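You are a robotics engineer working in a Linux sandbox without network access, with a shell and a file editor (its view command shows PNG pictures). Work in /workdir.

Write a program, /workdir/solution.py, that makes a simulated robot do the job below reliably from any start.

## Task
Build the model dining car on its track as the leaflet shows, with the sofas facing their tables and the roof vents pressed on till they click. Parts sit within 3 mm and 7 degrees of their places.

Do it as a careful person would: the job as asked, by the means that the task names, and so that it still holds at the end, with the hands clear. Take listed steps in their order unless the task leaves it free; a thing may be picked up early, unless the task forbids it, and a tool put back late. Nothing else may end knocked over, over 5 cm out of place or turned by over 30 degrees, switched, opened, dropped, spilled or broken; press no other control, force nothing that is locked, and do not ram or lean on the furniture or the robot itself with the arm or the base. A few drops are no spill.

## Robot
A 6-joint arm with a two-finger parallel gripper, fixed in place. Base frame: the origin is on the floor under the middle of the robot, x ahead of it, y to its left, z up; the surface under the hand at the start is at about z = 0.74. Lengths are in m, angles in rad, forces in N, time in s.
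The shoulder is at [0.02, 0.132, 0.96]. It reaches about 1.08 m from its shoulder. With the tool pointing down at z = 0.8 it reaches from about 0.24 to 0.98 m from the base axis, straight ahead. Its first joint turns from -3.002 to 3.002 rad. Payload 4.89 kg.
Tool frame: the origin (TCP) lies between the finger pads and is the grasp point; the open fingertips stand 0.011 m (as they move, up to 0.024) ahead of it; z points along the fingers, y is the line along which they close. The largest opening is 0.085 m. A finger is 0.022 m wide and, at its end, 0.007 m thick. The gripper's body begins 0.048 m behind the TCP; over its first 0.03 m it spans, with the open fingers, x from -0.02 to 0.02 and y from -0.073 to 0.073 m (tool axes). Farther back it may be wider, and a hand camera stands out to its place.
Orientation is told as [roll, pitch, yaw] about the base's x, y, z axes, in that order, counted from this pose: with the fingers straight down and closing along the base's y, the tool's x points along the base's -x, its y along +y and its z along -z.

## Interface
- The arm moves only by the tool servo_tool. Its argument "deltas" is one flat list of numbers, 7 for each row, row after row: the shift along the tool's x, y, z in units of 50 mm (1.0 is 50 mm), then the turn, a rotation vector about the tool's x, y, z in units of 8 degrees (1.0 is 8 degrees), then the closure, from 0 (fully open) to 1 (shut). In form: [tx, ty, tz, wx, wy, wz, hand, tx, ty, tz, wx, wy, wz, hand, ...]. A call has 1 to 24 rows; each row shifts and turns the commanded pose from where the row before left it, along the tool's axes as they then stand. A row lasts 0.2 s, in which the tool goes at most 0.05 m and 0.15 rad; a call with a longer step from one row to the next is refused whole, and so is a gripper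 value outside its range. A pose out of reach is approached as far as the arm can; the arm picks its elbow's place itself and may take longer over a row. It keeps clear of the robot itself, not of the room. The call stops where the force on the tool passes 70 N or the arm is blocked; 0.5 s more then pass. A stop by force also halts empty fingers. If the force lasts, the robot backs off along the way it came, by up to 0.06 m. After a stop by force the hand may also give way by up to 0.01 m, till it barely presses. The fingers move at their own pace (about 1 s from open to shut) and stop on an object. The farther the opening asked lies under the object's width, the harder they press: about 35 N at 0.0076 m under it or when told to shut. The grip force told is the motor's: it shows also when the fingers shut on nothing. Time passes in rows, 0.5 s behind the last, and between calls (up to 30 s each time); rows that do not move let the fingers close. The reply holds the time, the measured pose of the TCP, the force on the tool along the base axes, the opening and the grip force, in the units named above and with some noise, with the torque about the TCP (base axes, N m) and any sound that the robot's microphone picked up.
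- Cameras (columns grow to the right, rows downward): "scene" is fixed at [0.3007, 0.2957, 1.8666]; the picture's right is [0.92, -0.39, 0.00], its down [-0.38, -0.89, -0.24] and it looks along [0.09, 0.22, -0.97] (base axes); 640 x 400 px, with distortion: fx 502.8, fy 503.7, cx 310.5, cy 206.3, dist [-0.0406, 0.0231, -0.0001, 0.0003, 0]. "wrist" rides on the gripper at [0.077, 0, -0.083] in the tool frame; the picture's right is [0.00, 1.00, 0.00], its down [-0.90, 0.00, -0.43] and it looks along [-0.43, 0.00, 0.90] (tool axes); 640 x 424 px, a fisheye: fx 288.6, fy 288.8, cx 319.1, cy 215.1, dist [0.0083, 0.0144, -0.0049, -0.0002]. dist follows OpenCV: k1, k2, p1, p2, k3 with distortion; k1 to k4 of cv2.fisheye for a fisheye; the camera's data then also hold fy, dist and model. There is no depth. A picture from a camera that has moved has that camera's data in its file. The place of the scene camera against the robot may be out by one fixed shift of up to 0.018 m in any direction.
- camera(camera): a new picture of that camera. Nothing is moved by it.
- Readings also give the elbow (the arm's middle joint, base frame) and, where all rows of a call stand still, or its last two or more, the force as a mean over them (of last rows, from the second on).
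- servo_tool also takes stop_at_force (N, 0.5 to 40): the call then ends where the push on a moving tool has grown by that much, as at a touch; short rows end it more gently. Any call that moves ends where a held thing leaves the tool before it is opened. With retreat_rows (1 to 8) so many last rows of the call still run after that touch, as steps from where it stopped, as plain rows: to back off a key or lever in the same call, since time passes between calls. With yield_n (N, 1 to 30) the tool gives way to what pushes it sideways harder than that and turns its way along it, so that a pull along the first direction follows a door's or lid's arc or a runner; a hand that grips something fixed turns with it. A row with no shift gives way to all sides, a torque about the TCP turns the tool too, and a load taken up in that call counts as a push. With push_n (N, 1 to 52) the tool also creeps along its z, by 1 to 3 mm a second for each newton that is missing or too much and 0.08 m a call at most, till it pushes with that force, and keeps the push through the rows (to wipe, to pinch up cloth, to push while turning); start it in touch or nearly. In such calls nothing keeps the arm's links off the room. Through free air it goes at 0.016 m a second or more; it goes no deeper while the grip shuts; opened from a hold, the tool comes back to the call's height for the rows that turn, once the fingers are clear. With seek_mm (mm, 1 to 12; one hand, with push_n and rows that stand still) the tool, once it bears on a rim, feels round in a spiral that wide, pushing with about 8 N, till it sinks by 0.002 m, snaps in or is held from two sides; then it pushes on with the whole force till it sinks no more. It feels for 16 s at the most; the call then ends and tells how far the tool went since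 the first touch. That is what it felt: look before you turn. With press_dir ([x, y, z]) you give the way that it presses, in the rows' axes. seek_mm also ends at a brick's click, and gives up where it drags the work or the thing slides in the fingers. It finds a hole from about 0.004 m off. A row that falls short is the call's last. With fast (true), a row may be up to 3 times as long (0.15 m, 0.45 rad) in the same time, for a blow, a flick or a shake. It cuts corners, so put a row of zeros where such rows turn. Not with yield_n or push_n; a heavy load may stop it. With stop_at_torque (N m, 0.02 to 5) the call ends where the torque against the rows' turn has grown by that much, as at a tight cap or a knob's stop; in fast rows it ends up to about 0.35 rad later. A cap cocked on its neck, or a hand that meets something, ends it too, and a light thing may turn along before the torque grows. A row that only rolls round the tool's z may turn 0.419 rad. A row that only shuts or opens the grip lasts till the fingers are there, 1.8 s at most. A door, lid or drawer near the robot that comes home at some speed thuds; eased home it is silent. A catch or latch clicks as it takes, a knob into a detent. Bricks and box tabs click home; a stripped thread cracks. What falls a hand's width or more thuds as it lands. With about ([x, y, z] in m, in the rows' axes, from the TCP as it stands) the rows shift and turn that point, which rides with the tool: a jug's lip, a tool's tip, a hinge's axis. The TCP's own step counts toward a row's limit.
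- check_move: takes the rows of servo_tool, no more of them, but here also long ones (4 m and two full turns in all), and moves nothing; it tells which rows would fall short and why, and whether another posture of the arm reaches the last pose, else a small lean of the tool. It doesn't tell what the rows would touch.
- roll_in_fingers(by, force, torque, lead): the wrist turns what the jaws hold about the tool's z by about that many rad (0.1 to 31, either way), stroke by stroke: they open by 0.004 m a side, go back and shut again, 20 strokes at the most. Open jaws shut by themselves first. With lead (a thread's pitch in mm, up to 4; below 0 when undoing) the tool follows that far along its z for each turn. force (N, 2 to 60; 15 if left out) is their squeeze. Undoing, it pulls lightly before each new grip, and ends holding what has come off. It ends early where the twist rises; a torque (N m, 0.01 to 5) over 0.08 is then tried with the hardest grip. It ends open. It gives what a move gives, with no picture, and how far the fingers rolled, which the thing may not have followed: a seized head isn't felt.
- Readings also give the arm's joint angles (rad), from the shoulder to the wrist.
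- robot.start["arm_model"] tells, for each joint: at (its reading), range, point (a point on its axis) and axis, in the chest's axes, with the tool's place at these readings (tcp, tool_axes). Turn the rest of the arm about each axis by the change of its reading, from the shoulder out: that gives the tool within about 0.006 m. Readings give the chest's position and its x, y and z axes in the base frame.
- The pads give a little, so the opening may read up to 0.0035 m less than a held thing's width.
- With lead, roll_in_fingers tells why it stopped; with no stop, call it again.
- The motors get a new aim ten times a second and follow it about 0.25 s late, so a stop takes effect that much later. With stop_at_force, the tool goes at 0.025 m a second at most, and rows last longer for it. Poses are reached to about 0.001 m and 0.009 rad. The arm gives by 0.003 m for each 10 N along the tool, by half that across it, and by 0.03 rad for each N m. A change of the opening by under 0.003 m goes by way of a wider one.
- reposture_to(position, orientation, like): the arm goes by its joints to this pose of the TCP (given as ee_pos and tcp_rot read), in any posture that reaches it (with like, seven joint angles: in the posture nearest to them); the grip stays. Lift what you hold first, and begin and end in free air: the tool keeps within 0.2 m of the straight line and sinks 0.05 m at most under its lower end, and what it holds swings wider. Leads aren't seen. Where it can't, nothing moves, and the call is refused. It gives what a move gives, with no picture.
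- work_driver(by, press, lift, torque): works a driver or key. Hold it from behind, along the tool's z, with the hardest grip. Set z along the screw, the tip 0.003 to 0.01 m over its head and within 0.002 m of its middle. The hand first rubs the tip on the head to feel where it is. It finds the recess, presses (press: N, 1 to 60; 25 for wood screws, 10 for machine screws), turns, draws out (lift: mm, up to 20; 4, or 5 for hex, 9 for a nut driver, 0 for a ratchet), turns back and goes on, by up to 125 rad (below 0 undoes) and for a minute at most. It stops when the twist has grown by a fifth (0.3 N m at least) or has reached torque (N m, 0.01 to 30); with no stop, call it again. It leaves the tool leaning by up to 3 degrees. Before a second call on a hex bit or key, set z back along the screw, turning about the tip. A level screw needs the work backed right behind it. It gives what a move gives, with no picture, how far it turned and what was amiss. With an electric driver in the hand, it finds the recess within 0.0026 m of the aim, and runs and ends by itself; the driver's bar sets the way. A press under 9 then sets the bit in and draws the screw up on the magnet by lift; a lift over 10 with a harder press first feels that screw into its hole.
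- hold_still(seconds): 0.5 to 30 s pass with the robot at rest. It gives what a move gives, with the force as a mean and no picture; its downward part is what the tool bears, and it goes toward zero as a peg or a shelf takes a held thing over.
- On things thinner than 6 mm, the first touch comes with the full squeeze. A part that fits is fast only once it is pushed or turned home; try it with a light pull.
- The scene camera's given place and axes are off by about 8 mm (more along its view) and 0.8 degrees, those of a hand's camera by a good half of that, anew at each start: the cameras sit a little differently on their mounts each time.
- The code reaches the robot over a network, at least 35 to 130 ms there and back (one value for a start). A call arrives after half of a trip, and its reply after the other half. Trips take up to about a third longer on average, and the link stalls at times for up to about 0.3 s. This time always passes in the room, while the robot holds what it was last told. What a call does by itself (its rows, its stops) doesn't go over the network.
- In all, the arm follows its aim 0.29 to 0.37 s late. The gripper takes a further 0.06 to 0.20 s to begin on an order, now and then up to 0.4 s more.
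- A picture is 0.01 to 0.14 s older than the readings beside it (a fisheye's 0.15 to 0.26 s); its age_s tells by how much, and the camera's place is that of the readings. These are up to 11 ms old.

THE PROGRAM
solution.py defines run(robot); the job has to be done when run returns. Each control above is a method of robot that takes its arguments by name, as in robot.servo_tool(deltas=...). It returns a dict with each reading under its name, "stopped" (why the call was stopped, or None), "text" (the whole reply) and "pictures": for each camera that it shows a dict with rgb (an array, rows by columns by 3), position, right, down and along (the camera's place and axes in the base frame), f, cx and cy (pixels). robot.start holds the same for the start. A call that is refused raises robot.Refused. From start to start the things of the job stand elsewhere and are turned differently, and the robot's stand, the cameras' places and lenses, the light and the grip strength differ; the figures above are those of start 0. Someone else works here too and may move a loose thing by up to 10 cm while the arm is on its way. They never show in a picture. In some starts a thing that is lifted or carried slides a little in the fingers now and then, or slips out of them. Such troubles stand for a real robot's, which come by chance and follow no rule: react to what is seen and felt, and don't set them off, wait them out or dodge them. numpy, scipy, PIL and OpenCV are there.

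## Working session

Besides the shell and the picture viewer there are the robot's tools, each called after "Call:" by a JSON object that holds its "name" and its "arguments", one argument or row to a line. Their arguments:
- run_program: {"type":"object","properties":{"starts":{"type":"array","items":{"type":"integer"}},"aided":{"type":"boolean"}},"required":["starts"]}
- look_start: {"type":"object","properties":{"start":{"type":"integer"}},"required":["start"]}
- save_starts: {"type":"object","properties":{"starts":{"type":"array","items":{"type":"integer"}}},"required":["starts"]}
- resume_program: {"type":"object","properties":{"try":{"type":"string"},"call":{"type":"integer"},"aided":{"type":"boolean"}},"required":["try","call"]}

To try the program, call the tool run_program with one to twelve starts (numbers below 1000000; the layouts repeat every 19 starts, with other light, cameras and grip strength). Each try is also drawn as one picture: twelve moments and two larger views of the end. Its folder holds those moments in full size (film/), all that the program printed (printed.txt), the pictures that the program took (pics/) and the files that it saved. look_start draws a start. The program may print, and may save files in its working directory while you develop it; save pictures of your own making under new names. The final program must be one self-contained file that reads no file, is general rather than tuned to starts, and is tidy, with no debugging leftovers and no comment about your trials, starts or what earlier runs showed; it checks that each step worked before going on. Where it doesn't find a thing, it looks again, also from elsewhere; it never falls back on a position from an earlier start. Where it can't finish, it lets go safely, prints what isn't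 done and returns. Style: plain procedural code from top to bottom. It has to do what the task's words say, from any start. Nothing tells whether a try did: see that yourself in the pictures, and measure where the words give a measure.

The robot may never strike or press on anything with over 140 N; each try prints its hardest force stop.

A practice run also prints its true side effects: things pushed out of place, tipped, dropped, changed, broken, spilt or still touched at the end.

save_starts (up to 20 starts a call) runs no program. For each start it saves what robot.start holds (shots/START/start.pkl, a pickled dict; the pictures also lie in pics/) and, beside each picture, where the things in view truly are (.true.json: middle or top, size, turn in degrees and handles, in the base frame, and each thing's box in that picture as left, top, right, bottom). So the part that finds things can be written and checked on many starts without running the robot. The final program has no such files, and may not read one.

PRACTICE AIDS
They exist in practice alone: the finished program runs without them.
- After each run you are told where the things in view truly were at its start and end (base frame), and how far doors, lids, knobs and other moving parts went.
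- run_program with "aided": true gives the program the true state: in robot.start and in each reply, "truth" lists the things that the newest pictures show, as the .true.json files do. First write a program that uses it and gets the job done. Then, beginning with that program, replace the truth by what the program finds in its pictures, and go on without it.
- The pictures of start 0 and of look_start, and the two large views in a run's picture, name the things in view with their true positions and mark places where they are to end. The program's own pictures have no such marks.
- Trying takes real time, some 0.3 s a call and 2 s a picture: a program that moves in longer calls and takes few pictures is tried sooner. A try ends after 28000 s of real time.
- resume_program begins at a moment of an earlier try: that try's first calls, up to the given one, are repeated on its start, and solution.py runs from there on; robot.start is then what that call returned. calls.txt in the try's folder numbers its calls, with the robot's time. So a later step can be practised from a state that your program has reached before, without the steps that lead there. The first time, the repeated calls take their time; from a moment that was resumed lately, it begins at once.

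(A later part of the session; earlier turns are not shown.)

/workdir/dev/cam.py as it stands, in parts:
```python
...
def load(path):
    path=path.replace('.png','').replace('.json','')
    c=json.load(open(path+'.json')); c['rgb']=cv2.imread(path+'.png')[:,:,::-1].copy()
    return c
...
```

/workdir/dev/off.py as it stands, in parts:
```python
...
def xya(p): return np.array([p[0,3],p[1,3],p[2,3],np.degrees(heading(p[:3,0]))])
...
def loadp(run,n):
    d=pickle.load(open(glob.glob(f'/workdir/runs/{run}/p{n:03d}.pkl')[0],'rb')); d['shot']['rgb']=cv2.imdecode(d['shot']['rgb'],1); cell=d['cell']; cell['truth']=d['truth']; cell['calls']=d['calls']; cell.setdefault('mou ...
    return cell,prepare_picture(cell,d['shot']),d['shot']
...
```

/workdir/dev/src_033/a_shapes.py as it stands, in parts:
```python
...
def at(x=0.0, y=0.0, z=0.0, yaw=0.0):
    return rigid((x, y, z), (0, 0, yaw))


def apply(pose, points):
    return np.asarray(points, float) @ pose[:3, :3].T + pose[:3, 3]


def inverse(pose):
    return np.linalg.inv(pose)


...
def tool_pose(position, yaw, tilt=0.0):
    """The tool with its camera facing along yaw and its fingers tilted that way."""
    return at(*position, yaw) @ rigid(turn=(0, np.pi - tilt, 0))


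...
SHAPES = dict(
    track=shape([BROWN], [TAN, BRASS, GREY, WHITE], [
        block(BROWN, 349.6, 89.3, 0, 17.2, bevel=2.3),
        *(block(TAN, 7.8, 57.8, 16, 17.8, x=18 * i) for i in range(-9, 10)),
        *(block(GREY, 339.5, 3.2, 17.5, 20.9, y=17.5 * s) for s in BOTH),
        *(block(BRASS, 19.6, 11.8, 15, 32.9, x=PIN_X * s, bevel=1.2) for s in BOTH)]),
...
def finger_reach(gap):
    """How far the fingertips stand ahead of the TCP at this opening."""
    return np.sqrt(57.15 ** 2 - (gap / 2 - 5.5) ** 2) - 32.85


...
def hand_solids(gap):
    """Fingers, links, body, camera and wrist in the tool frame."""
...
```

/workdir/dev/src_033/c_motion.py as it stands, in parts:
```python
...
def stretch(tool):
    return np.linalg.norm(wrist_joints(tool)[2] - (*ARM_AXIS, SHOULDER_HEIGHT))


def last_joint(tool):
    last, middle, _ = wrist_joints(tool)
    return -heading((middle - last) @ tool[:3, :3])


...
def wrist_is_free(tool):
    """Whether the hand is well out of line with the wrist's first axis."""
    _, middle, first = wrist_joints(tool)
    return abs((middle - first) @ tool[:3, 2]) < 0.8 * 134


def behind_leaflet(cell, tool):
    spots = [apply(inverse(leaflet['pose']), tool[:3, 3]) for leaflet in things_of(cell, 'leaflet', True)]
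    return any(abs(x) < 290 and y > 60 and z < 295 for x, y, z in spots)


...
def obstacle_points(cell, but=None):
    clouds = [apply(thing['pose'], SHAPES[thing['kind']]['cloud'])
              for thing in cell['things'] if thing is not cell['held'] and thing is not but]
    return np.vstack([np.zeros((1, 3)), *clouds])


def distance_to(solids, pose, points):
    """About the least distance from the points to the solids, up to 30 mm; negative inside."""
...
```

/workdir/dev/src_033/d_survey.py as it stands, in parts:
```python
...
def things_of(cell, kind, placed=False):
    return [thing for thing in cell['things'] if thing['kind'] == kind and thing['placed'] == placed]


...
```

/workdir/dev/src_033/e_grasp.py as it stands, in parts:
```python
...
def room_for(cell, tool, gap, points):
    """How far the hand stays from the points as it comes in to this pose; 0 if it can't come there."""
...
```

View /tmp/a.png

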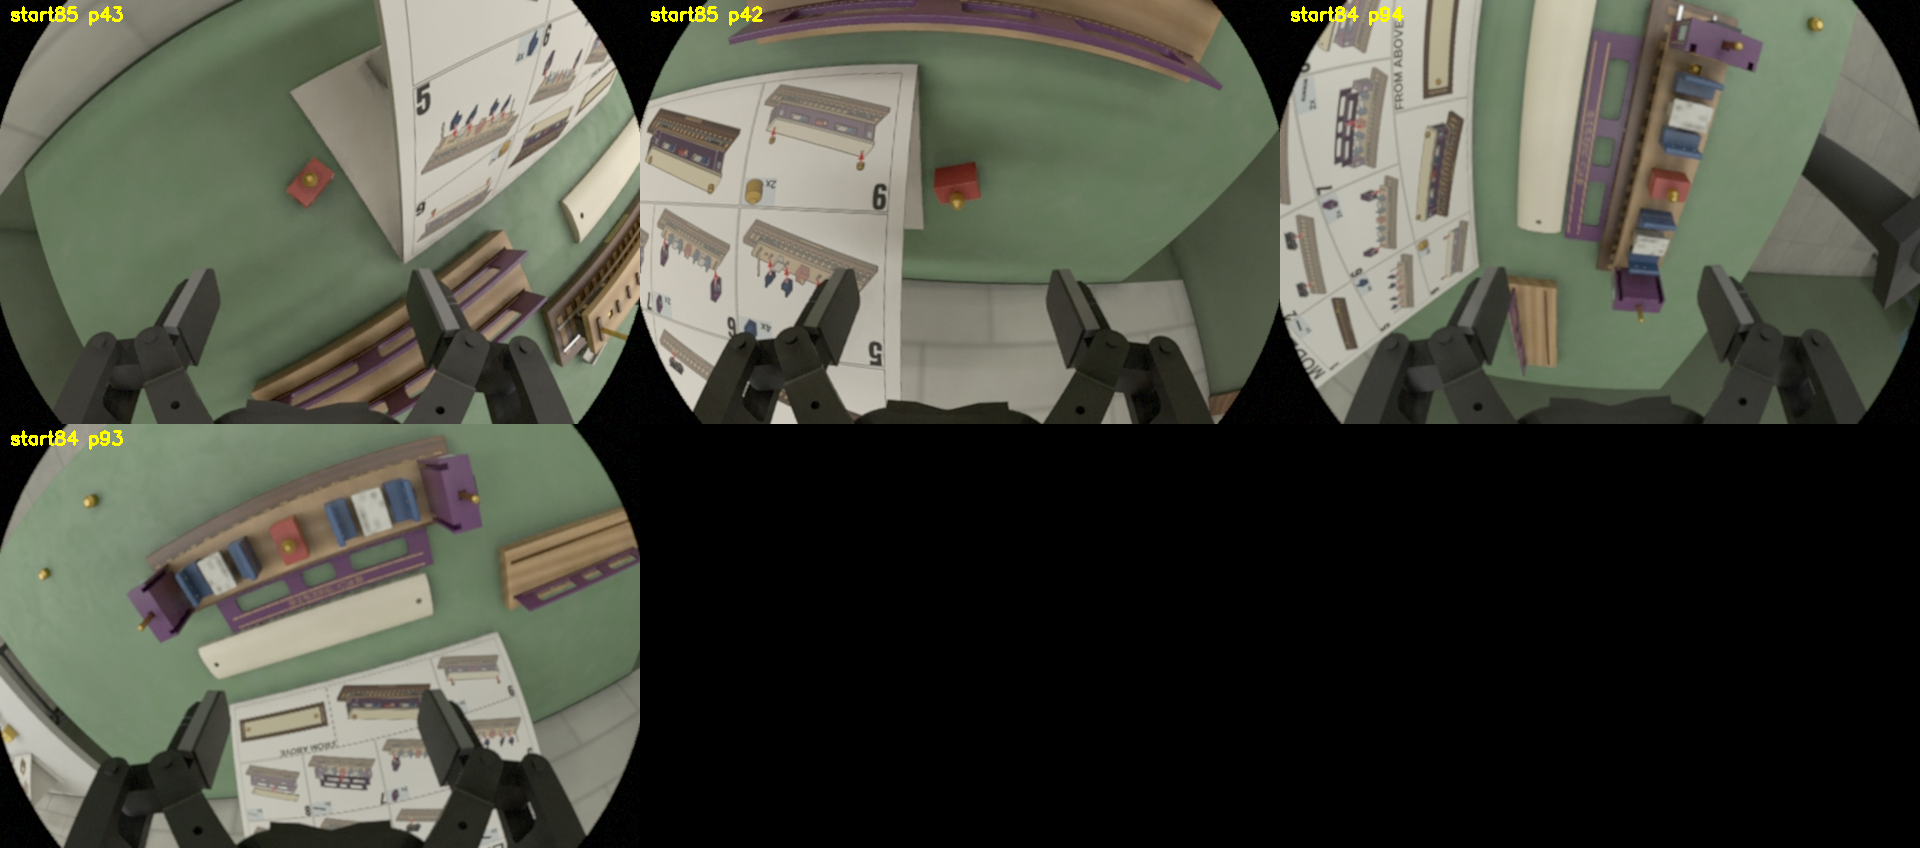

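```bash
cd /workdir; cat dev/src/a_shapes.py
```

```text
"""Build the model dining car on its track, part by part, as the leaflet shows.

Lengths are in millimetres and poses are 4 x 4 matrices in the base frame. The dict
`cell` holds the robot, its last reading and the things found on the table. Parts are
found by colour and outline in the hand camera's pictures, then measured by fitting the
edges of their shapes.
"""
from functools import lru_cache
from itertools import islice, product

import cv2
import numpy as np
from scipy.ndimage import maximum_filter1d
from scipy.spatial import ConvexHull, cKDTree
from scipy.spatial.transform import Rotation


# ---------------------------------------------------------------- poses

def rigid(shift=(0, 0, 0), turn=(0, 0, 0)):
    pose = np.eye(4)
    pose[:3, :3] = Rotation.from_rotvec(turn).as_matrix()
    pose[:3, 3] = shift
    return pose


def at(x=0.0, y=0.0, z=0.0, yaw=0.0):
    return rigid((x, y, z), (0, 0, yaw))


def apply(pose, points):
    return np.asarray(points, float) @ pose[:3, :3].T + pose[:3, 3]


def inverse(pose):
    return np.linalg.inv(pose)


def turn_of(pose):
    return Rotation.from_matrix(pose[:3, :3]).as_rotvec()


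def heading(vector):
    return np.arctan2(vector[1], vector[0])


def wrap(angle):
    return (angle + np.pi) % (2 * np.pi) - np.pi


def tool_pose(position, yaw, tilt=0.0):
    """The tool with its camera facing along yaw and its fingers tilted that way."""
    return at(*position, yaw) @ rigid(turn=(0, np.pi - tilt, 0))


def yaw_and_tilt(tool):
    return heading(tool[:3, 1]) - np.pi / 2, np.arctan2(-tool[2, 0], -tool[2, 2])


# ---------------------------------------------------------------- shapes

def solid(colour, corners):
    """A convex solid: its corners, faces and edges with the normals on both sides."""
    corners = np.array(corners, float)
    hull = ConvexHull(corners)
    normals = hull.equations[:, :3]
    edges = np.array([(face[k - 1], face[k - 2], i, j)
                      for i, face in enumerate(hull.simplices)
                      for k, j in enumerate(hull.neighbors[i])
                      if j > i and normals[i] @ normals[j] < 0.9999])
    return dict(colour=colour, corners=corners, triangles=corners[hull.simplices],
                planes=np.unique(hull.equations.round(6), axis=0),
                ends=corners[edges[:, :2]], normals=normals[edges[:, 2:]])


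def block(colour, length, width, bottom, top, x=0.0, y=0.0, bevel=0.0):
    half = np.array([length, width, top - bottom]) / 2
    signs = np.array([(i, j, k) for i in (-1, 1) for j in (-1, 1) for k in (-1, 1)])
    corners = np.vstack([signs * (half - bevel * (1 - axis)) for axis in np.eye(3)])
    return solid(colour, np.unique(corners, axis=0) + (x, y, (top + bottom) / 2))


def turned(colour, profile, x=0.0):
    angles = np.arange(20) * np.pi / 10
    return solid(colour, [(x + r * np.cos(a), r * np.sin(a), z) for r, z in profile for a in angles])


def sheet(height):
    """The leaflet up to this height; it leans back by 30 degrees."""
    return solid(WHITE, [(210 * s, y + 0.577 * z, z) for s in BOTH for y in (0, 4) for z in (0, height)])


def surface_points(solids, spacing):
    points = []
    for a, b, c in np.vstack([part['triangles'] for part in solids]):
        n = int(max(np.linalg.norm(b - a), np.linalg.norm(c - a)) / spacing * 1.5) + 1
        u, v = np.mgrid[:n + 1, :n + 1].reshape(2, -1, 1) / n
        points.append((a + u * (b - a) + v * (c - a))[(u + v)[:, 0] < 1.001])
    points = np.vstack(points)
    return points[np.unique((points // spacing), axis=0, return_index=True)[1]]


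def wall(y=0.0, z=0.0):
    """A window wall: its two rails, its end panels and the pillars between its windows."""
    pieces = [(261.6, 42.5, 49.6, 0), (261.6, 0, 20, 0),
              *((length, 0, 49.6, x * s) for length, x in ((25.6, 118), (21, 28.5)) for s in BOTH)]
    return [block(PURPLE, length, 4.15, z + bottom, z + top, x, y, 0.55) for length, bottom, top, x in pieces]


def rack(*slots):
    """The rack with walls in these of its slots."""
    base = block(TAN, 279.7, 83.9, 0, RACK_TOP)
    return shape([TAN, BROWN, PURPLE], [RED], [base, *(part for y in slots for part in wall(y, RACK_Z))],
                 outline=[base, *(block(PURPLE, 262, 4, RACK_Z, 56, y=y) for y in slots)])


def shape(main, others, solids, outline=None):
    """A thing that stands on z = 0: its main and other colours, its solids, and those it is found by."""
    corners = np.vstack([part['corners'] for part in solids])
    radius = np.hypot(corners[:, 0], corners[:, 1]).max()
    return dict(main=main, colours=main + others, solids=solids, outline=outline or solids,
                corners=corners, radius=radius, height=corners[:, 2].max(),
                cloud=np.vstack([corners, surface_points(solids, 3 + radius / 50)]))


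HIDDEN, GREEN, DARK, GREY, WHITE, TAN, BROWN, BLUE, PURPLE, BRASS, RED = range(11)
BOTH = (1, -1)
PIN_X, ROD_X, SLOT_X, SLOT_Y = 112, 137.5, 5.7, 23.55
RACK_Y, RACK_Z, RACK_TOP = 25, 6, 19.4

SHAPES = dict(
    track=shape([BROWN], [TAN, BRASS, GREY, WHITE], [
        block(BROWN, 349.6, 89.3, 0, 17.2, bevel=2.3),
        *(block(TAN, 7.8, 57.8, 16, 17.8, x=18 * i) for i in range(-9, 10)),
        *(block(GREY, 339.5, 3.2, 17.5, 20.9, y=17.5 * s) for s in BOTH),
        *(block(BRASS, 19.6, 11.8, 15, 32.9, x=PIN_X * s, bevel=1.2) for s in BOTH)]),
    bogie=shape([DARK], [GREY, BRASS], [
        block(DARK, 65.7, 45.8, 19.7, 21.8),
        block(DARK, 65.5, 28.6, 4.4, 21),
        *(block(DARK, 59.5, 2, 8.1, 21, y=21.5 * s) for s in BOTH),
        turned(BRASS, [(3.9, 21), (3.9, 28.5), (2.3, 30.2)])]),
    floor=shape([TAN], [BROWN, BRASS], [
        block(TAN, 299.6, 57.7, 0, 9.8),
        *(block(BROWN, 4.8, 17.7, 8, 14.9, x=x, bevel=1) for x in (-98, -72, -46, 0, 46, 72, 98)),
        *(block(BROWN, 5.8, 33.7, 8, 15.1, x=ROD_X * s, bevel=1) for s in BOTH),
        *(block(DARK, 9.4, 9.4, 9, 9.82, x=PIN_X * s) for s in BOTH),
        *(turned(BRASS, [(2.9, 9), (2.9, 81.2), (1.7, 83)], x=ROD_X * s) for s in BOTH)]),
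    counter=shape([RED], [BRASS, BROWN], [
        block(RED, 21.6, 35.7, 0, 23.9, bevel=0.55), block(DARK, 5.8, 18.8, -0.02, 1),
        turned(BRASS, [(5.9, 23), (5.9, 34.9), (2.5, 38.5)])]),
    table=shape([WHITE], [GREY], [
        block(WHITE, 23.7, 35.7, 19.3, 21.3, bevel=0.7),
        block(WHITE, 11.7, 33.6, 0, 20), block(DARK, 5.8, 18.8, -0.02, 1)]),
    sofa=shape([BLUE], [], [
        block(BLUE, 17.9, 35.8, 0, 13.1, bevel=0.7), block(DARK, 5.8, 18.8, -0.02, 1),
        block(BLUE, 5.5, 35.4, 10, 28.8, x=-5.95, bevel=1)]),
    end=shape([PURPLE], [DARK, GREY], [
        block(PURPLE, 18.1, 57.8, 0, 49.9, x=-3.35),
        block(PURPLE, 24.8, 41.9, 0, 49.9),
        *(block(PURPLE, 24.8, 2.8, 0, 49.9, y=27.5 * s) for s in BOTH),
        block(DARK, 7, 7, 49, 49.92), block(DARK, 7, 35, -0.02, 1),
        block(DARK, 5, 24.4, 2.4, 44, x=-14)]),
    wall=shape([PURPLE], [], wall()),
    roof=shape([WHITE], [], [
        solid(WHITE, [(152.9 * i, y * j, z) for i in BOTH for j in BOTH
                      for y, z in ((28.75, 0), (28.75, 8.1), (22.5, 12.4), (10.5, 14.75))]),
        *(turned(DARK, [(3.9, 14), (3.9, 14.77)], x=ROD_X * s) for s in BOTH)]),
    vent=shape([BRASS], [TAN], [turned(BRASS, [(8.55, 0), (8.55, 10.65), (3.9, 14.9)])]),
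    rack=rack(RACK_Y, -RACK_Y), empty_rack=rack(),
    leaflet=shape([WHITE], [GREY, TAN, BROWN, PURPLE, RED, BLUE], [sheet(257), block(WHITE, 420, 150, 0, 4, y=75)],
                  outline=[sheet(110)]),
)


def finger_reach(gap):
    """How far the fingertips stand ahead of the TCP at this opening."""
    return np.sqrt(57.15 ** 2 - (gap / 2 - 5.5) ** 2) - 32.85


@lru_cache
def hand_solids(gap):
    """Fingers, links, body, camera and wrist in the tool frame."""
    inner, tip = gap / 2, finger_reach(gap)
    pad = [(11, inner, tip), (11, inner + 7.5, tip), (11, inner, tip - 38), (11, inner + 10, tip - 38)]
    knuckle = [(9, inner + 12, tip - 10), (14, inner + 1, tip - 38), (14, inner + 31, tip - 46),
               (14, inner + 31, tip - 56), (14, inner + 1, tip - 56)]
    links = [(20, inner + 2, tip - 39), (20, inner + 14, tip - 39), (14, inner + 31, tip - 50),
             (14, 64 + inner / 6, -60), (14, 64 + inner / 6, -90), (20, 5, -90), (20, 5, -70)]
    return [*(solid(DARK, [(x * i, y * s, z) for x, y, z in outline for i in BOTH])
              for outline in (pad, knuckle, links) for s in BOTH),
            block(DARK, 76, 90, -150, -63), block(DARK, 60, 50, -125, -74, x=68),
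            block(DARK, 100, 100, -300, -80)]


def cast(solids, eye, rays):
    """For each ray, the first hit as a multiple of its length, with the colour and normal there."""
    depth, colour, normal = np.full(len(rays), np.inf), np.full(len(rays), HIDDEN), np.zeros_like(rays)
    for part in solids:
        planes = part['planes']
        slope = rays @ planes[:, :3].T
        crossing = -(planes[:, :3] @ eye + planes[:, 3]) / np.where(slope == 0, 1e-12, slope)
        entering = np.where(slope < 0, crossing, -np.inf)
        enter, leave = entering.max(1), np.where(slope < 0, np.inf, crossing).min(1)
        hit = (enter > 0) & (enter < leave) & (enter < depth)
        depth[hit], colour[hit], normal[hit] = enter[hit], part['colour'], planes[entering[hit].argmax(1), :3]
    return depth, colour, normal
```

```bash
cd /workdir; cat > /tmp/d1.py <<'E'
exec(open('/workdir/dev/off.py').read())
c,p,_=loadp('034_start85',47); c['failed poses']=[]; c['lost']={}
for t in c['things']: print(t['kind'], xya(t['pose']))
d=pickle.load(open('/workdir/runs/034_start85/t08.pkl','rb'))['cell']
print(d['lost'])
thing=dict(kind='counter',pose=d['lost']['counter'],placed=False)
L=things_of(d,'leaflet',True)[0]
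print('in leaflet', xya(inverse(L['pose'])@thing['pose']))
cell=d
others, cloud = obstacle_points(cell), apply(thing['pose'], SHAPES[thing['kind']]['cloud'])
for yaw in np.arange(12)*np.pi/6:
  for tilt in (0,.3,-.3,.6,-.6,-.9):
    spot=cloud.mean(0); top=cloud[:,2].max()+11*abs(np.sin(tilt))
    tool = tool_pose((*spot[:2], top), yaw, tilt) @ at(z=-finger_reach(0))
    print(round(np.degrees(yaw)),tilt,'stretch %.0f'%stretch(tool),'%.0f'%stretch(at(z=60)@tool),'lj %.2f'%last_joint(tool),wrist_is_free(tool),behind_leaflet(cell,tool),'d %.1f'%distance_to(hand_solids(0),tool,others), room_for(cell,tool,0,others))
E
python /tmp/d1.py
```

```text
track [435.21 434.15 740.35 -45.05]
leaflet [519.19 625.76 740.35 -42.61]
empty_rack [282.09 744.77 740.35 137.18]
roof [561.22 467.66 740.35 137.81]
bogie [356.08 513.42 761.35 -45.05]
table [ 22.95 629.29 740.35  99.62]
sofa [  95.22  746.48  740.35 -128.45]
sofa [ 172.63  484.01  740.35 -103.34]
sofa [748.06 278.64 740.35 175.58]
end [719.77 217.21 740.35  12.61]
vent [558.1   74.06 740.35  -6.4 ]
vent [502.05 112.42 740.35  -0.51]
end [842.97 403.56 740.35  42.58]
wall [265.1  726.43 746.35 137.18]
wall [299.08 763.11 746.35 137.18]
bogie [514.34 354.89 761.35 -45.05]
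floor [435.21 434.15 783.35 134.95]
sofa [390.86 376.22 740.35  47.38]
table [302.2  457.99 740.35  68.28]
{'counter': array([[ -0.42,   0.91,  -0.  , 406.65],
       [ -0.91,  -0.42,  -0.  , 865.54],
       [ -0.  ,  -0.  ,   1.  , 740.37],
       [  0.  ,   0.  ,   0.  ,   1.  ]])}
in leaflet [-245.15  100.3     0.02  -72.22]
0 0 stretch 827 835 lj 1.05 True True d -24.6 0.0
0 0.3 stretch 800 807 lj 1.10 True True d 1.8 0.0
0 -0.3 stretch 862 870 lj 0.95 True True d -47.3 0.0
0 0.6 stretch 781 785 lj 1.13 True True d 21.7 0.0
0 -0.6 stretch 901 908 lj 0.82 True True d -19.0 0.0
0 -0.9 stretch 944 949 lj 0.63 True True d -6.5 0.0
30 0 stretch 827 835 lj 0.52 True True d -21.3 0.0
30 0.3 stretch 767 773 lj 0.55 True True d -10.3 0.0
30 -0.3 stretch 896 905 lj 0.46 True True d -31.9 0.0
30 0.6 stretch 721 724 lj 0.53 True True d -0.4 0.0
30 -0.6 stretch 966 974 lj 0.38 True True d 3.7 0.0
30 -0.9 stretch 1032 1038 lj 0.28 True True d 4.4 0.0
60 0 stretch 827 835 lj -0.00 True True d -17.1 0.0
60 0.3 stretch 750 756 lj -0.00 True True d -16.4 0.0
60 -0.3 stretch 912 921 lj -0.00 True True d -10.9 0.0
60 0.6 stretch 690 692 lj -0.00 True True d -17.1 0.0
60 -0.6 stretch 996 1004 lj -0.00 True True d 8.6 0.0
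60 -0.9 stretch 1071 1077 lj -0.00 True True d 11.7 0.0
90 0 stretch 827 835 lj -0.53 True True d -24.6 0.0
90 0.3 stretch 754 761 lj -0.55 True True d -26.8 0.0
90 -0.3 stretch 906 915 lj -0.47 True True d -3.6 0.0
90 0.6 stretch 696 698 lj -0.53 True True d -19.0 0.0
90 -0.6 stretch 985 992 lj -0.38 True True d 2.7 0.0
90 -0.9 stretch 1057 1063 lj -0.28 True True d 25.8 0.0
120 0 stretch 827 835 lj -1.05 True True d -21.3 0.0
120 0.3 stretch 779 786 lj -1.11 True True d -36.4 0.0
120 -0.3 stretch 880 889 lj -0.96 True True d -14.8 0.0
120 0.6 stretch 740 745 lj -1.13 True True d -35.0 0.0
120 -0.6 stretch 935 942 lj -0.83 True True d 6.1 0.0
120 -0.9 stretch 989 994 lj -0.64 True True d 30.0 0.0
150 0 stretch 827 835 lj -1.57 True True d -17.1 0.0
150 0.3 stretch 819 827 lj -1.66 True True d -47.9 0.0
150 -0.3 stretch 841 849 lj -1.48 True True d -21.9 0.0
150 0.6 stretch 816 822 lj -1.77 True True d -49.1 0.0
150 -0.6 stretch 858 864 lj -1.38 True True d 7.3 0.0
150 -0.9 stretch 879 882 lj -1.23 True True d 30.0 0.0
180 0 stretch 827 835 lj -2.10 True True d -24.6 0.0
180 0.3 stretch 862 870 lj -2.19 True True d -47.3 0.0
180 -0.3 stretch 800 807 lj -2.04 True True d -11.7 0.0
180 0.6 stretch 901 908 lj -2.32 True True d -19.0 0.0
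180 -0.6 stretch 781 785 lj -2.02 True True d 3.3 0.0
180 -0.9 stretch 774 773 lj -2.05 True True d 27.1 0.0
210 0 stretch 827 835 lj -2.62 True True d -21.3 0.0
210 0.3 stretch 896 905 lj -2.68 True True d -31.9 0.0
210 -0.3 stretch 767 773 lj -2.59 True True d -10.3 0.0
210 0.6 stretch 966 974 lj -2.76 True True d 6.6 0.0
210 -0.6 stretch 721 724 lj -2.61 True True d -0.4 0.0
210 -0.9 stretch 701 697 lj -2.69 True True d 9.2 0.0
240 0 stretch 827 835 lj 3.14 True True d -17.1 0.0
240 0.3 stretch 912 921 lj 3.14 True True d -10.9 0.0
240 -0.3 stretch 750 756 lj 3.14 True True d -16.4 0.0
240 0.6 stretch 996 1004 lj 3.14 True True d 25.1 0.0
240 -0.6 stretch 690 692 lj 3.14 True True d -17.1 0.0
240 -0.9 stretch 658 653 lj 3.14 True True d -17.1 0.0
270 0 stretch 827 835 lj 2.62 True True d -24.6 0.0
270 0.3 stretch 906 915 lj 2.67 True True d 4.2 0.0
270 -0.3 stretch 754 761 lj 2.59 True True d -26.8 0.0
270 0.6 stretch 985 992 lj 2.76 True True d 30.0 0.0
270 -0.6 stretch 696 698 lj 2.61 True True d -19.0 0.0
270 -0.9 stretch 664 660 lj 2.69 True True d -17.8 0.0
300 0 stretch 827 835 lj 2.09 True True d -21.3 0.0
300 0.3 stretch 880 889 lj 2.18 True True d 17.6 0.0
300 -0.3 stretch 779 786 lj 2.03 True True d -36.4 0.0
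300 0.6 stretch 935 942 lj 2.32 True True d 30.0 0.0
300 -0.6 stretch 740 745 lj 2.01 True True d -35.0 0.0
300 -0.9 stretch 717 716 lj 2.03 True True d -39.2 0.0
330 0 stretch 827 835 lj 1.57 True True d -17.1 0.0
330 0.3 stretch 841 849 lj 1.66 True True d 13.5 0.0
330 -0.3 stretch 819 827 lj 1.48 True True d -47.9 0.0
330 0.6 stretch 858 864 lj 1.76 True True d 30.0 0.0
330 -0.6 stretch 816 822 lj 1.37 True True d -49.1 0.0
330 -0.9 stretch 820 824 lj 1.21 True True d -36.6 0.0
```

```bash
cd /workdir; grep -n "STOPPED\|MISHAP\|LOCATE\|=====\|TEST" runs/032_start73/log.txt | cut -c1-220 | tail -40; cat /tmp/mv.py; python /tmp/mv.py 032_start73 leaflet
```

```text
26:[31 84s] ===== step 0 bogie (112, 0, 21, 0) real 162
39:[51 128s] ===== step 1 bogie (-112, 0, 21, 0) real 220
52:[72 174s] ===== step 2 floor (0, 0, 43, 0) real 281
57:[83 200s] TEST DROP floor [550.18  96.53 804.8  -89.27] track [  2.87 -14.5   64.3 ]
58:[85 203s] MISHAP floor it slipped out of the fingers (next t04) tool [549.57  96.65 826.1   90.79] line ['insert', 'travel', 'partial', 'set_opening', 'g', 'g', 'follow', 'note_reading', 'note_reading']
62:[94 226s] LOCATE p026-029 153s [549.68  96.53 804.8  -89.21] -> (array([495.17,  95.45, 749.25, -90.23]), 'tilt 17', np.float64(1.7965826354544), 'TRUE d [ 0.7  0.5 -1. ] yaw -90.0 tilt 17')
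69:[111 299s] STOPPED stopped in row 13: the force on the tool changed by as much as was asked; the commanded pose now lies on the row's line, as far along as the tool got [0.3, -0.6, 0.0]
74:[124 331s] LOCATE p032-035 183s [444.69  79.35 740.5   90.03] -> (array([458.7 ,  78.62, 740.5 , -97.95]), 'tilt 0', np.float64(1.9707219247629204), 'TRUE d [ 0.3  0.4 -1. ] yaw 82.0 tilt 0')
78:[133 382s] STOPPED stopped in row 8: the held thing left the tool; the commanded pose is now the measured one [-0.8, -0.7, 0.5]
79:[133 382s] MISHAP floor it slipped out of the fingers (next t06) tool [495.07  86.05 820.7   85.12] line ['insert', 'insert', 'travel', 'g', 'g', 'follow', 'note_reading', 'note_reading']
83:[144 408s] LOCATE p037-040 144s [494.87  85.92 799.2  -94.88] -> (array([460.25,  79.16, 740.5 , -97.84]), 'tilt 0', np.float64(2.0288891597524046), 'TRUE d [-0.2  0.8 -1. ] yaw 82.0 tilt 0')
95:[160 474s] ===== step 3 counter (0, 0, 53, 0) real 952
108:[180 517s] ===== step 4 table (72, 0, 53, 0) real 1000
121:[199 556s] ===== step 5 table (-72, 0, 53, 0) real 1041
140:[256 707s] LOCATE p070-073 46s [464.68  99.36 740.5  -89.97] -> None
141:[277 794s] LOCATE p074-082 115s [734.68  99.48 740.5  -89.97] -> None
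142:[286 827s] LOCATE p083-086 48s [524.51 479.38 740.5  -89.97] -> None
143:[295 866s] LOCATE p087-090 58s [ 524.85 -280.62  740.5   -89.97] -> None
144:[302 903s] STOPPED stopped in row 11: the force on the tool passed its limit at 78 N (the readings are from after the stop); the commanded pose is now the measured one [1.5, -0.2, -2.6]
145:[302 903s] MISHAP table the arm did not get to where it had to go (next t10) tool [ 838.47  360.85 1001.4    63.98] line ['g', 'find_part', 'g', 'locate', 'look_from', 'travel']
159:[329 981s] MISHAP table the arm did not get to where it had to go (next t11) tool [ 646.37  236.55  849.   -176.16] line ['g', 'g', 'pick_up', 'travel']
160:[330 983s] MISHAP table the arm did not get to where it had to go (next t12) tool [ 631.87  227.55  845.   -160.69] line ['g', 'find_part', 'look_at', 'look_from', 'travel']
161:[331 985s] MISHAP table the arm did not get to where it had to go (next t13) tool [ 624.57  228.75  842.2  -160.81] line ['g', 'find_part', 'look_at', 'look_from', 'travel']
166:[338 1003s] MISHAP table it could not be taken (next t14) tool [ 641.67  231.55  797.2  -177.08] line ['g', 'g', 'pick_up']
167:[369 1120s] LOCATE p105-117 163s [630.11 230.91 740.5   92.54] -> None
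186:[425 1290s] LOCATE p136-139 40s [464.68  99.36 740.5  -89.97] -> None
187:[439 1349s] LOCATE p140-145 78s [734.68  99.48 740.5  -89.97] -> None
188:[448 1383s] LOCATE p146-149 48s [524.51 479.38 740.5  -89.97] -> None
189:[452 1411s] MISHAP table the arm did not get to where it had to go (next t15) tool [583.27 122.85 905.7   45.81] line ['g', 'find_part', 'g', 'locate', 'look_from', 'travel']
190:[453 1417s] MISHAP table the arm did not get to where it had to go (next t16) tool [ 466.27   97.65 1042.1  -167.39] line ['g', 'find_part', 'search_table', 'overview', 'look_from', 'travel']
209:[512 1569s] LOCATE p169-172 32s [464.68  99.36 740.5  -89.97] -> None
210:[529 1626s] LOCATE p173-178 58s [734.68  99.48 740.5  -89.97] -> None
211:[538 1656s] LOCATE p179-182 36s [524.51 479.38 740.5  -89.97] -> None
212:[561 1740s] LOCATE p183-192 102s [ 524.85 -280.62  740.5   -89.97] -> None
213:[581 1818s] LOCATE p193-200 79s [794.53 429.5  740.5  -89.97] -> None
214:[598 1892s] LOCATE p201-207 84s [ 794.82 -230.5   740.5   -89.97] -> None
import pickle,glob,sys,numpy as np
run=sys.argv[1]; names=sys.argv[2].split(','); last={}
for f in sorted(glob.glob(f'/workdir/runs/{run}/p*.pkl')):
    d=pickle.load(open(f,'rb'))
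    for name in names:
        L=[(np.round(np.array(t['centre'])*1000).astype(int).tolist(),t['yaw'],t['tilt']) for t in d['truth'] or [] if t['name']==name]
        if L and str(L)!=last.get(name):
            print(f[-8:-4],d['calls'],name,L); last[name]=str(L)
```

```bash
cd /workdir; cat dev/src/d_survey.py dev/src/d_tumbled.py
```

```text
# ---------------------------------------------------------------- keeping track of the things

LEVEL = (3, 3, 0, 0, 0, 0.1)
NEEDED = dict(floor=1, rack=1, roof=1, bogie=2, counter=1, table=2, sofa=4, end=2, vent=2)
STATIONS = [(0, -100), (0, 170), (-380, -40), (380, -40), (-330, 230), (330, 230)]


def things_of(cell, kind, placed=False):
    return [thing for thing in cell['things'] if thing['kind'] == kind and thing['placed'] == placed]


def apart(pose, other):
    return np.linalg.norm(pose[:2, 3] - other[:2, 3])


def stands_loose(cell, thing):
    return not thing['placed'] and thing['pose'][2, 2] > 0.9999 and abs(thing['pose'][2, 3] - cell['table']) < 0.5


def gap_between(thing, other):
    points = apply(thing['pose'], SHAPES[thing['kind']]['cloud'])
    return distance_to(SHAPES[other['kind']]['solids'], other['pose'], points)


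def collide(thing, other):
    return gap_between(thing, other) < (3 if other['kind'] == 'leaflet' else -3)


def refit(cell, picture, thing):
    """The pose of a thing that should be within a millimetre or so of its known one, and the fit's quality."""
    return fit_edges(cell, [picture], thing, (0.5, 0.5, 0, 0, 0, 0.5 / SHAPES[thing['kind']]['radius']))


def silhouette(cell, picture, thing, colours=None, margin=0):
    """The pixels that the thing covers, or only its solids of these colours."""
    mask = np.zeros(picture['labels'].shape, np.uint8)
    for part in SHAPES[thing['kind']]['solids']:
        if colours is None or part['colour'] in colours:
            for corners in part['triangles'] if len(part['triangles']) <= 44 else [part['corners']]:
                border = np.linspace(corners, np.roll(corners, 1, axis=0), 6).reshape(-1, 3)
                pixels = project(cell, picture, apply(thing['pose'], border))
                cv2.fillConvexPoly(mask, cv2.convexHull(pixels.round().astype(np.int32)), 1)
    return cv2.dilate(mask, None, iterations=margin) > 0


def colour_overlap(cell, picture, thing):
    """How well the thing's silhouette and the patch of its colours there cover each other, from 0 to 1."""
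    inside = silhouette(cell, picture, thing)
    around = (cv2.dilate(inside.astype(np.uint8), None, iterations=7) > 0) & ~inside
    own = np.isin(picture['labels'], SHAPES[thing['kind']]['colours'])
    return (own & inside).sum() / ((inside & (picture['labels'] != HIDDEN)).sum() + (own & around).sum() + 1)


def labels_at(cell, picture, thing, points):
    """The colours that the picture shows at these points of the thing; HIDDEN where they are not in view."""
    pixels = project(cell, picture, points)[None].astype(np.float32)
    labels = cv2.remap(picture['labels'], pixels, None, cv2.INTER_NEAREST, borderValue=HIDDEN)[0]
    return np.where(unobstructed(cell, picture, thing, points), labels, HIDDEN)


def colour_share(cell, picture, thing):
    """The share of the thing that is in view, and the share of that which has its colours."""
    model = SHAPES[thing['kind']]
    labels = labels_at(cell, picture, thing, apply(thing['pose'], model['cloud'][::len(model['cloud']) // 150 + 1]))
    return (labels != HIDDEN).mean(), np.isin(labels, model['colours']).sum() / max((labels != HIDDEN).sum(), 1)


def identify(cell, picture, kind, x, y):
    """The thing of this kind that stands about there, if the picture shows one."""
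    radius = SHAPES[kind]['radius']
    full_turn = dict(vent=0.1, sofa=2 * np.pi, end=2 * np.pi).get(kind, np.pi)
    poses = [at(x, y, cell['table'], yaw) for yaw in np.arange(0, full_turn, np.pi / 12)]
    matches = match_outline(cell, picture, kind, poses, 0.4 * radius + 4)
    options = []
    for overlap, _, pose in matches[:3]:
        if overlap > max(0.4, 0.85 * matches[0][0]):
            poses = [pose @ at(yaw=turn) for turn in np.radians([-6, -3, 0, 3, 6])]
            for overlap, on_table, pose in match_outline(cell, picture, kind, poses, 4 + radius / 6)[:1]:
                thing = dict(kind=kind, pose=pose, placed=False)
                thing['pose'], quality = fit_edges(cell, [picture], thing, LEVEL, (4, 2.5, 1.5))
                thing['score'] = overlap + quality
                if overlap > 0.55 and on_table > 0.45 and quality > 0.3 and thing['score'] + on_table > 2.05:
                    options.append(thing)
    return max(options, key=lambda thing: thing['score'], default=None)


def detect(cell, picture, kind):
    """The things of this kind that the picture shows standing on the table, the surest first."""
    found = [identify(cell, picture, kind, x, y) for x, y in colour_blobs(cell, picture, kind)]
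    return sorted(filter(None, found), key=lambda thing: -thing['score'])


def detect_leaflet(cell, picture):
    """The leaflet, which leans behind the track and faces it, if the picture shows it."""
    leaflet = dict(kind='leaflet', pose=cell['track']['pose'] @ at(y=260), placed=True)
    for turns, reach in ((np.arange(-40, 41, 5), 150), (np.arange(-6, 7), 40), (np.arange(-2, 2.1, 0.5), 12)):
        poses = [leaflet['pose'] @ at(yaw=turn) for turn in np.radians(turns)]
        matches = match_outline(cell, picture, 'leaflet', poses, reach)
        if not matches:
            return []
        leaflet['score'], _, leaflet['pose'] = matches[0]
    leaflet['pose'], quality = fit_edges(cell, [picture], leaflet, LEVEL, (6, 4, 2.5))
    return [leaflet] if leaflet['score'] > 0.68 and quality > 0.5 else []


def update_things(cell, picture):
    """Check the loose things that are in view, and add those that are new or were moved."""
    if not things_of(cell, 'leaflet', True):
        cell['things'] += detect_leaflet(cell, picture)
    eye = camera_pose(cell, picture)
    unexplained, doubtful = dict(picture, labels=picture['labels'].copy()), []
    for thing in cell['things']:
        in_view, coloured = colour_share(cell, picture, thing)
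        if in_view > 0.5 and stands_loose(cell, thing):
            pose, quality = fit_edges(cell, [picture], thing, LEVEL, (4, 2.5, 1.5))
            if quality < 0.4 or coloured < 0.5:
                doubtful.append((thing, coloured))
                continue
            if apart(eye, pose) < eye[2, 3] - cell['table']:
                thing['pose'] = pose
        if in_view:
            unexplained['labels'][silhouette(cell, picture, thing, margin=1)] = HIDDEN
    for thing, _ in doubtful:
        forget(cell, thing)
    for kind, count in NEEDED.items():
        if len(things_of(cell, kind, True)) == count or count == 1 and things_of(cell, kind):
            continue
        for thing in detect(cell, unexplained, kind)[:count]:
            surplus = sum(other['kind'] == kind for other in cell['things']) >= count
            if thing['score'] > 1.45 * surplus and not any(collide(thing, other) for other in cell['things']):
                cell['things'].append(thing)
    for thing, coloured in doubtful:
        replaced = any(other['kind'] == thing['kind'] and apart(other['pose'], thing['pose'])
                       < SHAPES[thing['kind']]['radius'] for other in cell['things'])
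        if coloured > 0.35 and not replaced:
            cell['things'].append(thing)


def overview(cell, point, turn=0.0):
    """Look down from high over the point, or from as near to it as the arm gets."""
    distance = np.hypot(*point[:2])
    views = [tool_pose((*point[:2] * np.clip(distance, 400, limit) / distance, cell['table'] + 305),
                       heading(point) + turn) for limit in (800, 700)]
    return look_from(cell, views)


def find_track(cell):
    """Go over the middle of the table and look for the track; its y axis points away from the robot."""
    picture = prepare_picture(cell, cell['robot'].start['pictures']['wrist'])
    for turn in (0, 0, 1.2, -1.2, 2.2, -2.2):
        low = cell['tool'][:2, 3] - 700
        green = np.argwhere(plan_view(cell, picture, low, low + 1400, cell['table'], 10) == GREEN)
        middle = low + 10 * np.median(green, axis=0)[::-1] if len(green) > 100 else cell['tool'][:2, 3]
        picture = overview(cell, middle, turn) or picture
        for track in detect(cell, picture, 'track')[:1]:
            if track['pose'][:2, 1] @ track['pose'][:2, 3] < 0:
                track['pose'] = track['pose'] @ at(yaw=np.pi)
            return dict(track, placed=True)
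    raise Unfinished('the track was not found')


def search_table(cell, wanted):
    """Look the table over, and again from other sides, till so many of each kind are known."""
    for turn, shift in ((0, 0), (1.3, 60), (-1.3, -60)):
        for x, y in STATIONS:
            if things_of(cell, 'leaflet', True) and all(len(things_of(cell, kind)) >= wanted[kind] for kind in wanted):
                return
            if picture := overview(cell, apply(cell['track']['pose'], (x + shift, y + shift, 0)), turn):
                update_things(cell, picture)


def sight_track(cell, picture):
    """The track's edges in a picture of the camera that is not yet calibrated, if they can be told."""
    for z in (0, 6, -6, 11, -11):
        poses = [cell['track']['pose'] @ at(z=z, yaw=yaw) for yaw in np.radians([-2, -1, 0, 1, 2])]
        for _, _, pose in match_outline(cell, picture, 'track', poses, 25)[:1]:
            pose, quality = fit_edges(cell, [picture], dict(cell['track'], pose=pose),
                                      (5, 5, 8, 0.02, 0.02, 0.05), (6, 4, 3, 2, 1.5))
            if quality > 0.65:
                return find_edges(cell, picture, cell['track'], pose, 1.5)
    return None


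def calibrate(cell):
    """Find how the hand camera sits on its mount, and the table's height, from views of the track."""
    track, pictures, tools = cell['track'], [], []
    for x, turn, tilt in ((0, 0, 0), (0, 0, 0.3), (0, 0, -0.5), (100, 1.4, 0), (-90, 2.6, 0),
                          (-100, -1.4, 0), (90, -2.6, 0)):
        point = apply(track['pose'], (x, 0, 20))
        if picture := look_from(cell, views_of(point, 105, [neutral_yaw(point) + turn], [tilt])):
            pictures.append(picture)
            tools.append(cell['tool'])
    edge_sets = [edges for picture in pictures if (edges := sight_track(cell, picture))]
    if len(edge_sets) < 3:
        raise Mishap('the hand camera could not be calibrated on the track')
    spread = (20, 20, 20, 0, 0, 0.1, 10, 10, 10, 0.03, 0.03, 0.03)
    for scale in (10, 2, 0.5):
        track['pose'], _, _ = adjust_pose(cell, edge_sets, track['pose'], track['pose'], spread, np.zeros(12), scale)
    track['pose'], quality = fit_edges(cell, pictures, track, spread, (3, 2, 1.5))
    if quality < 0.6:
        raise Mishap('the views of the track do not agree')
    cell['table'] = track['pose'][2, 3]
    # The camera's given places also stand a little aside of the readings, the same way everywhere.
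    gaps = np.concatenate([picture['given'][:3, 3] - tool[:3, 3] for picture, tool in zip(pictures, tools)])
    terms = np.vstack([np.c_[tool[:3, :3], np.eye(3)[:, :2]] for tool in tools])
    solution = np.linalg.lstsq(terms, gaps, rcond=None)[0]
    turns = [(inverse(tool) @ picture['given'])[:3, :3] for picture, tool in zip(pictures, tools)]
    cell['mount'] = rigid(solution[:3], Rotation.from_matrix(turns).mean().as_rotvec())
    cell['reading offset'] = cell['reading offset'] + np.append(solution[3:], 0)


# ---------------------------------------------------------------- finding a part that has fallen

def main_colours(kind):
    """What a part's main body may look like: a white one is grey in the shade."""
    return [WHITE, GREY] if WHITE in SHAPES[kind]['main'] else SHAPES[kind]['main']


def stray_view(cell, picture, kind):
    """The picture with its shadows weakened, and with known things of the kind's main colour HIDDEN."""
    image, labels = picture['image'], picture['labels'].copy()
    colours = [WHITE, GREY, DARK] if WHITE in SHAPES[kind]['main'] else SHAPES[kind]['main']
    for thing in cell['things']:
        if colour_share(cell, picture, thing)[0]:
            alike = None if thing['kind'] == 'leaflet' else colours
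            labels[silhouette(cell, picture, thing, alike, margin=3)] = HIDDEN
    grey = image.mean(2, keepdims=True)
    return dict(picture, labels=labels, image=150 * (image - grey) / (grey + 13) + image / 2)


def stray_patches(cell, view, kind, point):
    """The patches of the kind's main colour, as their points on the level plane through the point, nearest first."""
    model = SHAPES[kind]
    span = 1.2 * (camera_pose(cell, view)[2, 3] - point[2]) + model['radius']
    step = span / 350
    labels = plan_view(cell, view, point - span, point + span, point[2], step)
    mask = np.isin(labels, main_colours(kind)).astype(np.uint8)
    speck, join = (np.ones((2 * int(size / step) + 3,) * 2) for size in (model['radius'] / 100, model['radius'] / 2.5))
    mask = cv2.morphologyEx(mask, cv2.MORPH_OPEN, speck)
    count, patches = cv2.connectedComponents(cv2.morphologyEx(mask, cv2.MORPH_CLOSE, join[:21, :21]))
    patches = [point[:2] - span + np.argwhere(patches == i)[:, ::-1] * step for i in range(1, count)]
    sides = np.sort(np.ptp(model['corners'], axis=0))
    patches = [patch for patch in patches if len(patch) * step ** 2 > 0.25 * sides[0] * sides[2]
               and np.ptp(patch, axis=0).max() < 3.5 * sides[2]]
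    return sorted(patches, key=lambda patch: np.linalg.norm(patch.mean(0) - point[:2]))


def grazing_planes(eye, patch, z):
    """Planes through the eye that touch the patch from all sides, as normals and offsets."""
    angles = np.arange(16) * np.pi / 8
    directions = np.c_[np.cos(angles), np.sin(angles)]
    normals = np.c_[directions * (eye[2] - z), ((patch - eye[:2]) @ directions.T).max(0)]
    normals /= np.linalg.norm(normals, axis=1, keepdims=True)
    return np.c_[normals, normals @ eye]


def likely_poses(cell, views, kind, spot):
    """Some quite different poses in which the part covers the stray patch at the spot, and little else."""
    model = SHAPES[kind]
    planes = [grazing_planes(camera_pose(cell, view)[:3, 3], patch, spot[2])
              for view in views for patch in stray_patches(cell, view, kind, spot)[:1]]
    if len(planes) < 2:
        return []
    normals, offsets = np.vstack(planes)[:, :3], np.vstack(planes)[:, 3]
    body = np.vstack([part['corners'] for part in model['solids'] if part['colour'] in model['main']])
    corners = body[ConvexHull(body).vertices]
    middle, half = (body.max(0) + body.min(0)) / 2, np.ptp(body, axis=0) / 2
    outline = corners[np.unique((corners @ Rotation.random(40, random_state=0).apply((1, 0, 0)).T).argmax(0))]
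    outline = np.vstack([outline * (share, 1, 1) for share in ((1, 0.6, 0.2) if half[0] > 50 else (1,))]) - middle
    costs = [sum(cv2.distanceTransform(off.astype(np.uint8), cv2.DIST_L2, 3).clip(0, 25) / 2 for off in (
        ~np.isin(view['labels'], [HIDDEN, *main_colours(kind)]), view['labels'] == GREEN)) for view in views]

    def misfit(turns, shifts):
        points = shifts[:, None] + outline @ turns.inv().as_matrix()
        total = (offsets - (points @ normals.T).max(1)).clip(0).mean(1)
        total += (cell['table'] - points[..., 2].min(1)).clip(0) / 2
        for view, cost in zip(views, costs):
            pixels = project(cell, view, points.reshape(-1, 3)).reshape(len(points), -1, 2).astype(np.float32)
            total += cv2.remap(cost, pixels, None, cv2.INTER_LINEAR).mean(1) / len(views)
        return total

    turns, poses = Rotation.random(3000, random_state=0), []
    shifts = (offsets - (outline @ turns.inv().as_matrix() @ normals.T).max(1)) @ np.linalg.pinv(normals).T
    errors, random = misfit(turns, shifts), np.random.default_rng(0)
    for _ in range(12):
        turn, shift = turns[errors.argmin()], shifts[errors.argmin()]
        errors[(turns * turn.inv()).magnitude() < 0.7] = np.inf
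        spread = np.diag([*np.full(3, model['radius'] / 8), 0.2, 0.2, 0.2]) ** 2
        for _ in range(25):
            nudges = random.multivariate_normal(np.zeros(6), spread, 150)
            best = nudges[misfit(turn * Rotation.from_rotvec(nudges[:, 3:]), shift + nudges[:, :3]).argsort()[:15]]
            turn, shift = turn * Rotation.from_rotvec(best.mean(0)[3:]), shift + best.mean(0)[:3]
            spread = 0.25 * spread + 0.75 * best.T @ best / len(best)
        poses.append(rigid(shift, turn.as_rotvec()) @ at(*-middle))
    return poses


def turned_over(kind, pose):
    """The part about the same middle, turned by quarter turns; a long one by half turns."""
    corners = np.vstack([part['corners'] for part in SHAPES[kind]['solids'] if part['colour'] in SHAPES[kind]['main']])
    middle = (corners.min(0) + corners.max(0)) / 2
    turns = Rotation.create_group('O' if SHAPES[kind]['radius'] < 35 else 'D2').as_rotvec()
    return [pose @ rigid(middle, turn) @ at(*-middle) for turn in turns]


def laid_flat(cell, kind, pose):
    """The pose nearest to this one in which the part rests on one of its sides on the table."""
    corners, axis = SHAPES[kind]['corners'], abs(pose[2, :3]).argmax()
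    turn = Rotation.align_vectors([(0, 0, np.sign(pose[2, axis]))], [pose[:3, axis]])[0]
    middle = apply(pose, corners.mean(0))
    flat = rigid(middle, turn.as_rotvec()) @ at(*-middle) @ pose
    return at(z=cell['table'] - (flat[2, 3] if flat[2, 2] > 0.9 else apply(flat, corners)[:, 2].min())) @ flat


def colour_match(cell, view, thing):
    """The share of the thing in view that shows its main colour just where its shape has that."""
    model = SHAPES[thing['kind']]
    points = model['cloud'][len(model['corners']):]
    points = points[::len(points) // 300 + 1]
    eye = apply(inverse(thing['pose']), camera_pose(cell, view)[:3, 3])
    labels = labels_at(cell, view, thing, apply(thing['pose'], points))
    expected = cast(model['solids'], eye, points - eye)[1]
    agree = np.isin(expected, model['main']) == np.isin(labels, main_colours(thing['kind']))
    return agree[labels != HIDDEN].sum() / ((labels != HIDDEN).sum() + 1)


def judged(cell, views, kind, pose, spread, bonus=1.0):
    """The part as it fits the views near this pose, with a score that is low if they don't bear it out."""
    thing = dict(kind=kind, pose=pose, placed=False)
    for reaches in ((6, 4), (3, 2, 1.5)):
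        thing['pose'], quality = fit_edges(cell, views, thing, spread, reaches)
    overlap, match = (np.mean([measure(cell, view, thing) for view in views])
                      for measure in (colour_overlap, colour_match))
    sunk = cell['table'] - apply(thing['pose'], SHAPES[kind]['corners'])[:, 2].min()
    on_its_head = kind == 'wall' and thing['pose'][2, 2] < -0.9
    floats = sunk < -3.2 and all(gap_between(thing, other) > 3.2 for other in cell['things'])
    weight = bonus - 0.12 * on_its_head - 0.15 * floats if quality > 0.45 and overlap > 0.33 and sunk < 4 else 0.5
    return dict(thing, pose=at(z=max(sunk, 0)) @ thing['pose'], score=weight * (quality + (overlap + match) / 2))


def best_fit(cell, views, kind, last_pose, poses):
    """The part in the pose, near one of these, that the views bear out best.

    It counts as a little likelier that it lies as it last did, or flat on the table.
    """
    turn = 3 / SHAPES[kind]['radius']
    free, level = (3, 3, 3, 0.1, 0.1, turn), (3, 3, 0, 0, 0, turn)
    options = [judged(cell, views, kind, last_pose, free, 1.05)]
    options += [judged(cell, views, kind, pose, free) for pose in poses]
    for option in sorted(options, key=lambda thing: -thing['score'])[:1 if turn > 0.05 else 3]:
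        options += [judged(cell, views, kind, pose, free) for pose in turned_over(kind, option['pose'])]
    for option in sorted(options, key=lambda thing: -thing['score'])[:8]:
        options.append(judged(cell, views, kind, laid_flat(cell, kind, option['pose']), level, 1.1))
    return max(options, key=lambda thing: thing['score'])


def nearest_of(cell, kind, pose, within=20):
    near = [thing for thing in things_of(cell, kind) if apart(thing['pose'], pose) < within]
    return min(near, key=lambda thing: apart(thing['pose'], pose), default=None)


def locate(cell, kind, last_pose):
    """Look from three sides for a part that may lie any way up near this pose, and add it to the things."""
    point = np.append(last_pose[:2, 3], cell['table'] + 20)
    picture = overview(cell, point)
    patches = stray_patches(cell, stray_view(cell, picture, kind), kind, point)[:3] if picture else []
    finds = [(dict(score=0), [])]
    for spot in [*(np.append(patch.mean(0), point[2]) for patch in patches), point]:
        yaws = neutral_yaw(spot) + 0.4 * np.sin(2 * cell['tries']) + np.array([0, 0.4, -0.4])
        pictures = [look_from(cell, views_of(spot, 125 + 0.7 * SHAPES[kind]['radius'], yaws + turn, (0.15, 0.5, -0.5)))
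                    for turn in (-2.1, 0, 2.1)]
        if pictures := list(filter(None, pictures)):
            views = [stray_view(cell, picture, kind) for picture in pictures]
            finds.append((best_fit(cell, views, kind, last_pose, likely_poses(cell, views, kind, spot)), pictures))
            if finds[-1][0]['score'] > 1.3:
                break
    thing, pictures = max(finds, key=lambda find: find[0]['score'])
    if thing['score'] < 1:
        return None
    if kind == 'vent':
        thing['pose'] = thing['pose'] @ at(yaw=heading(thing['pose'][2]))
    cell['things'].append(thing)
    for picture in pictures:
        update_things(cell, picture)
    return nearest_of(cell, kind, thing['pose'])
```

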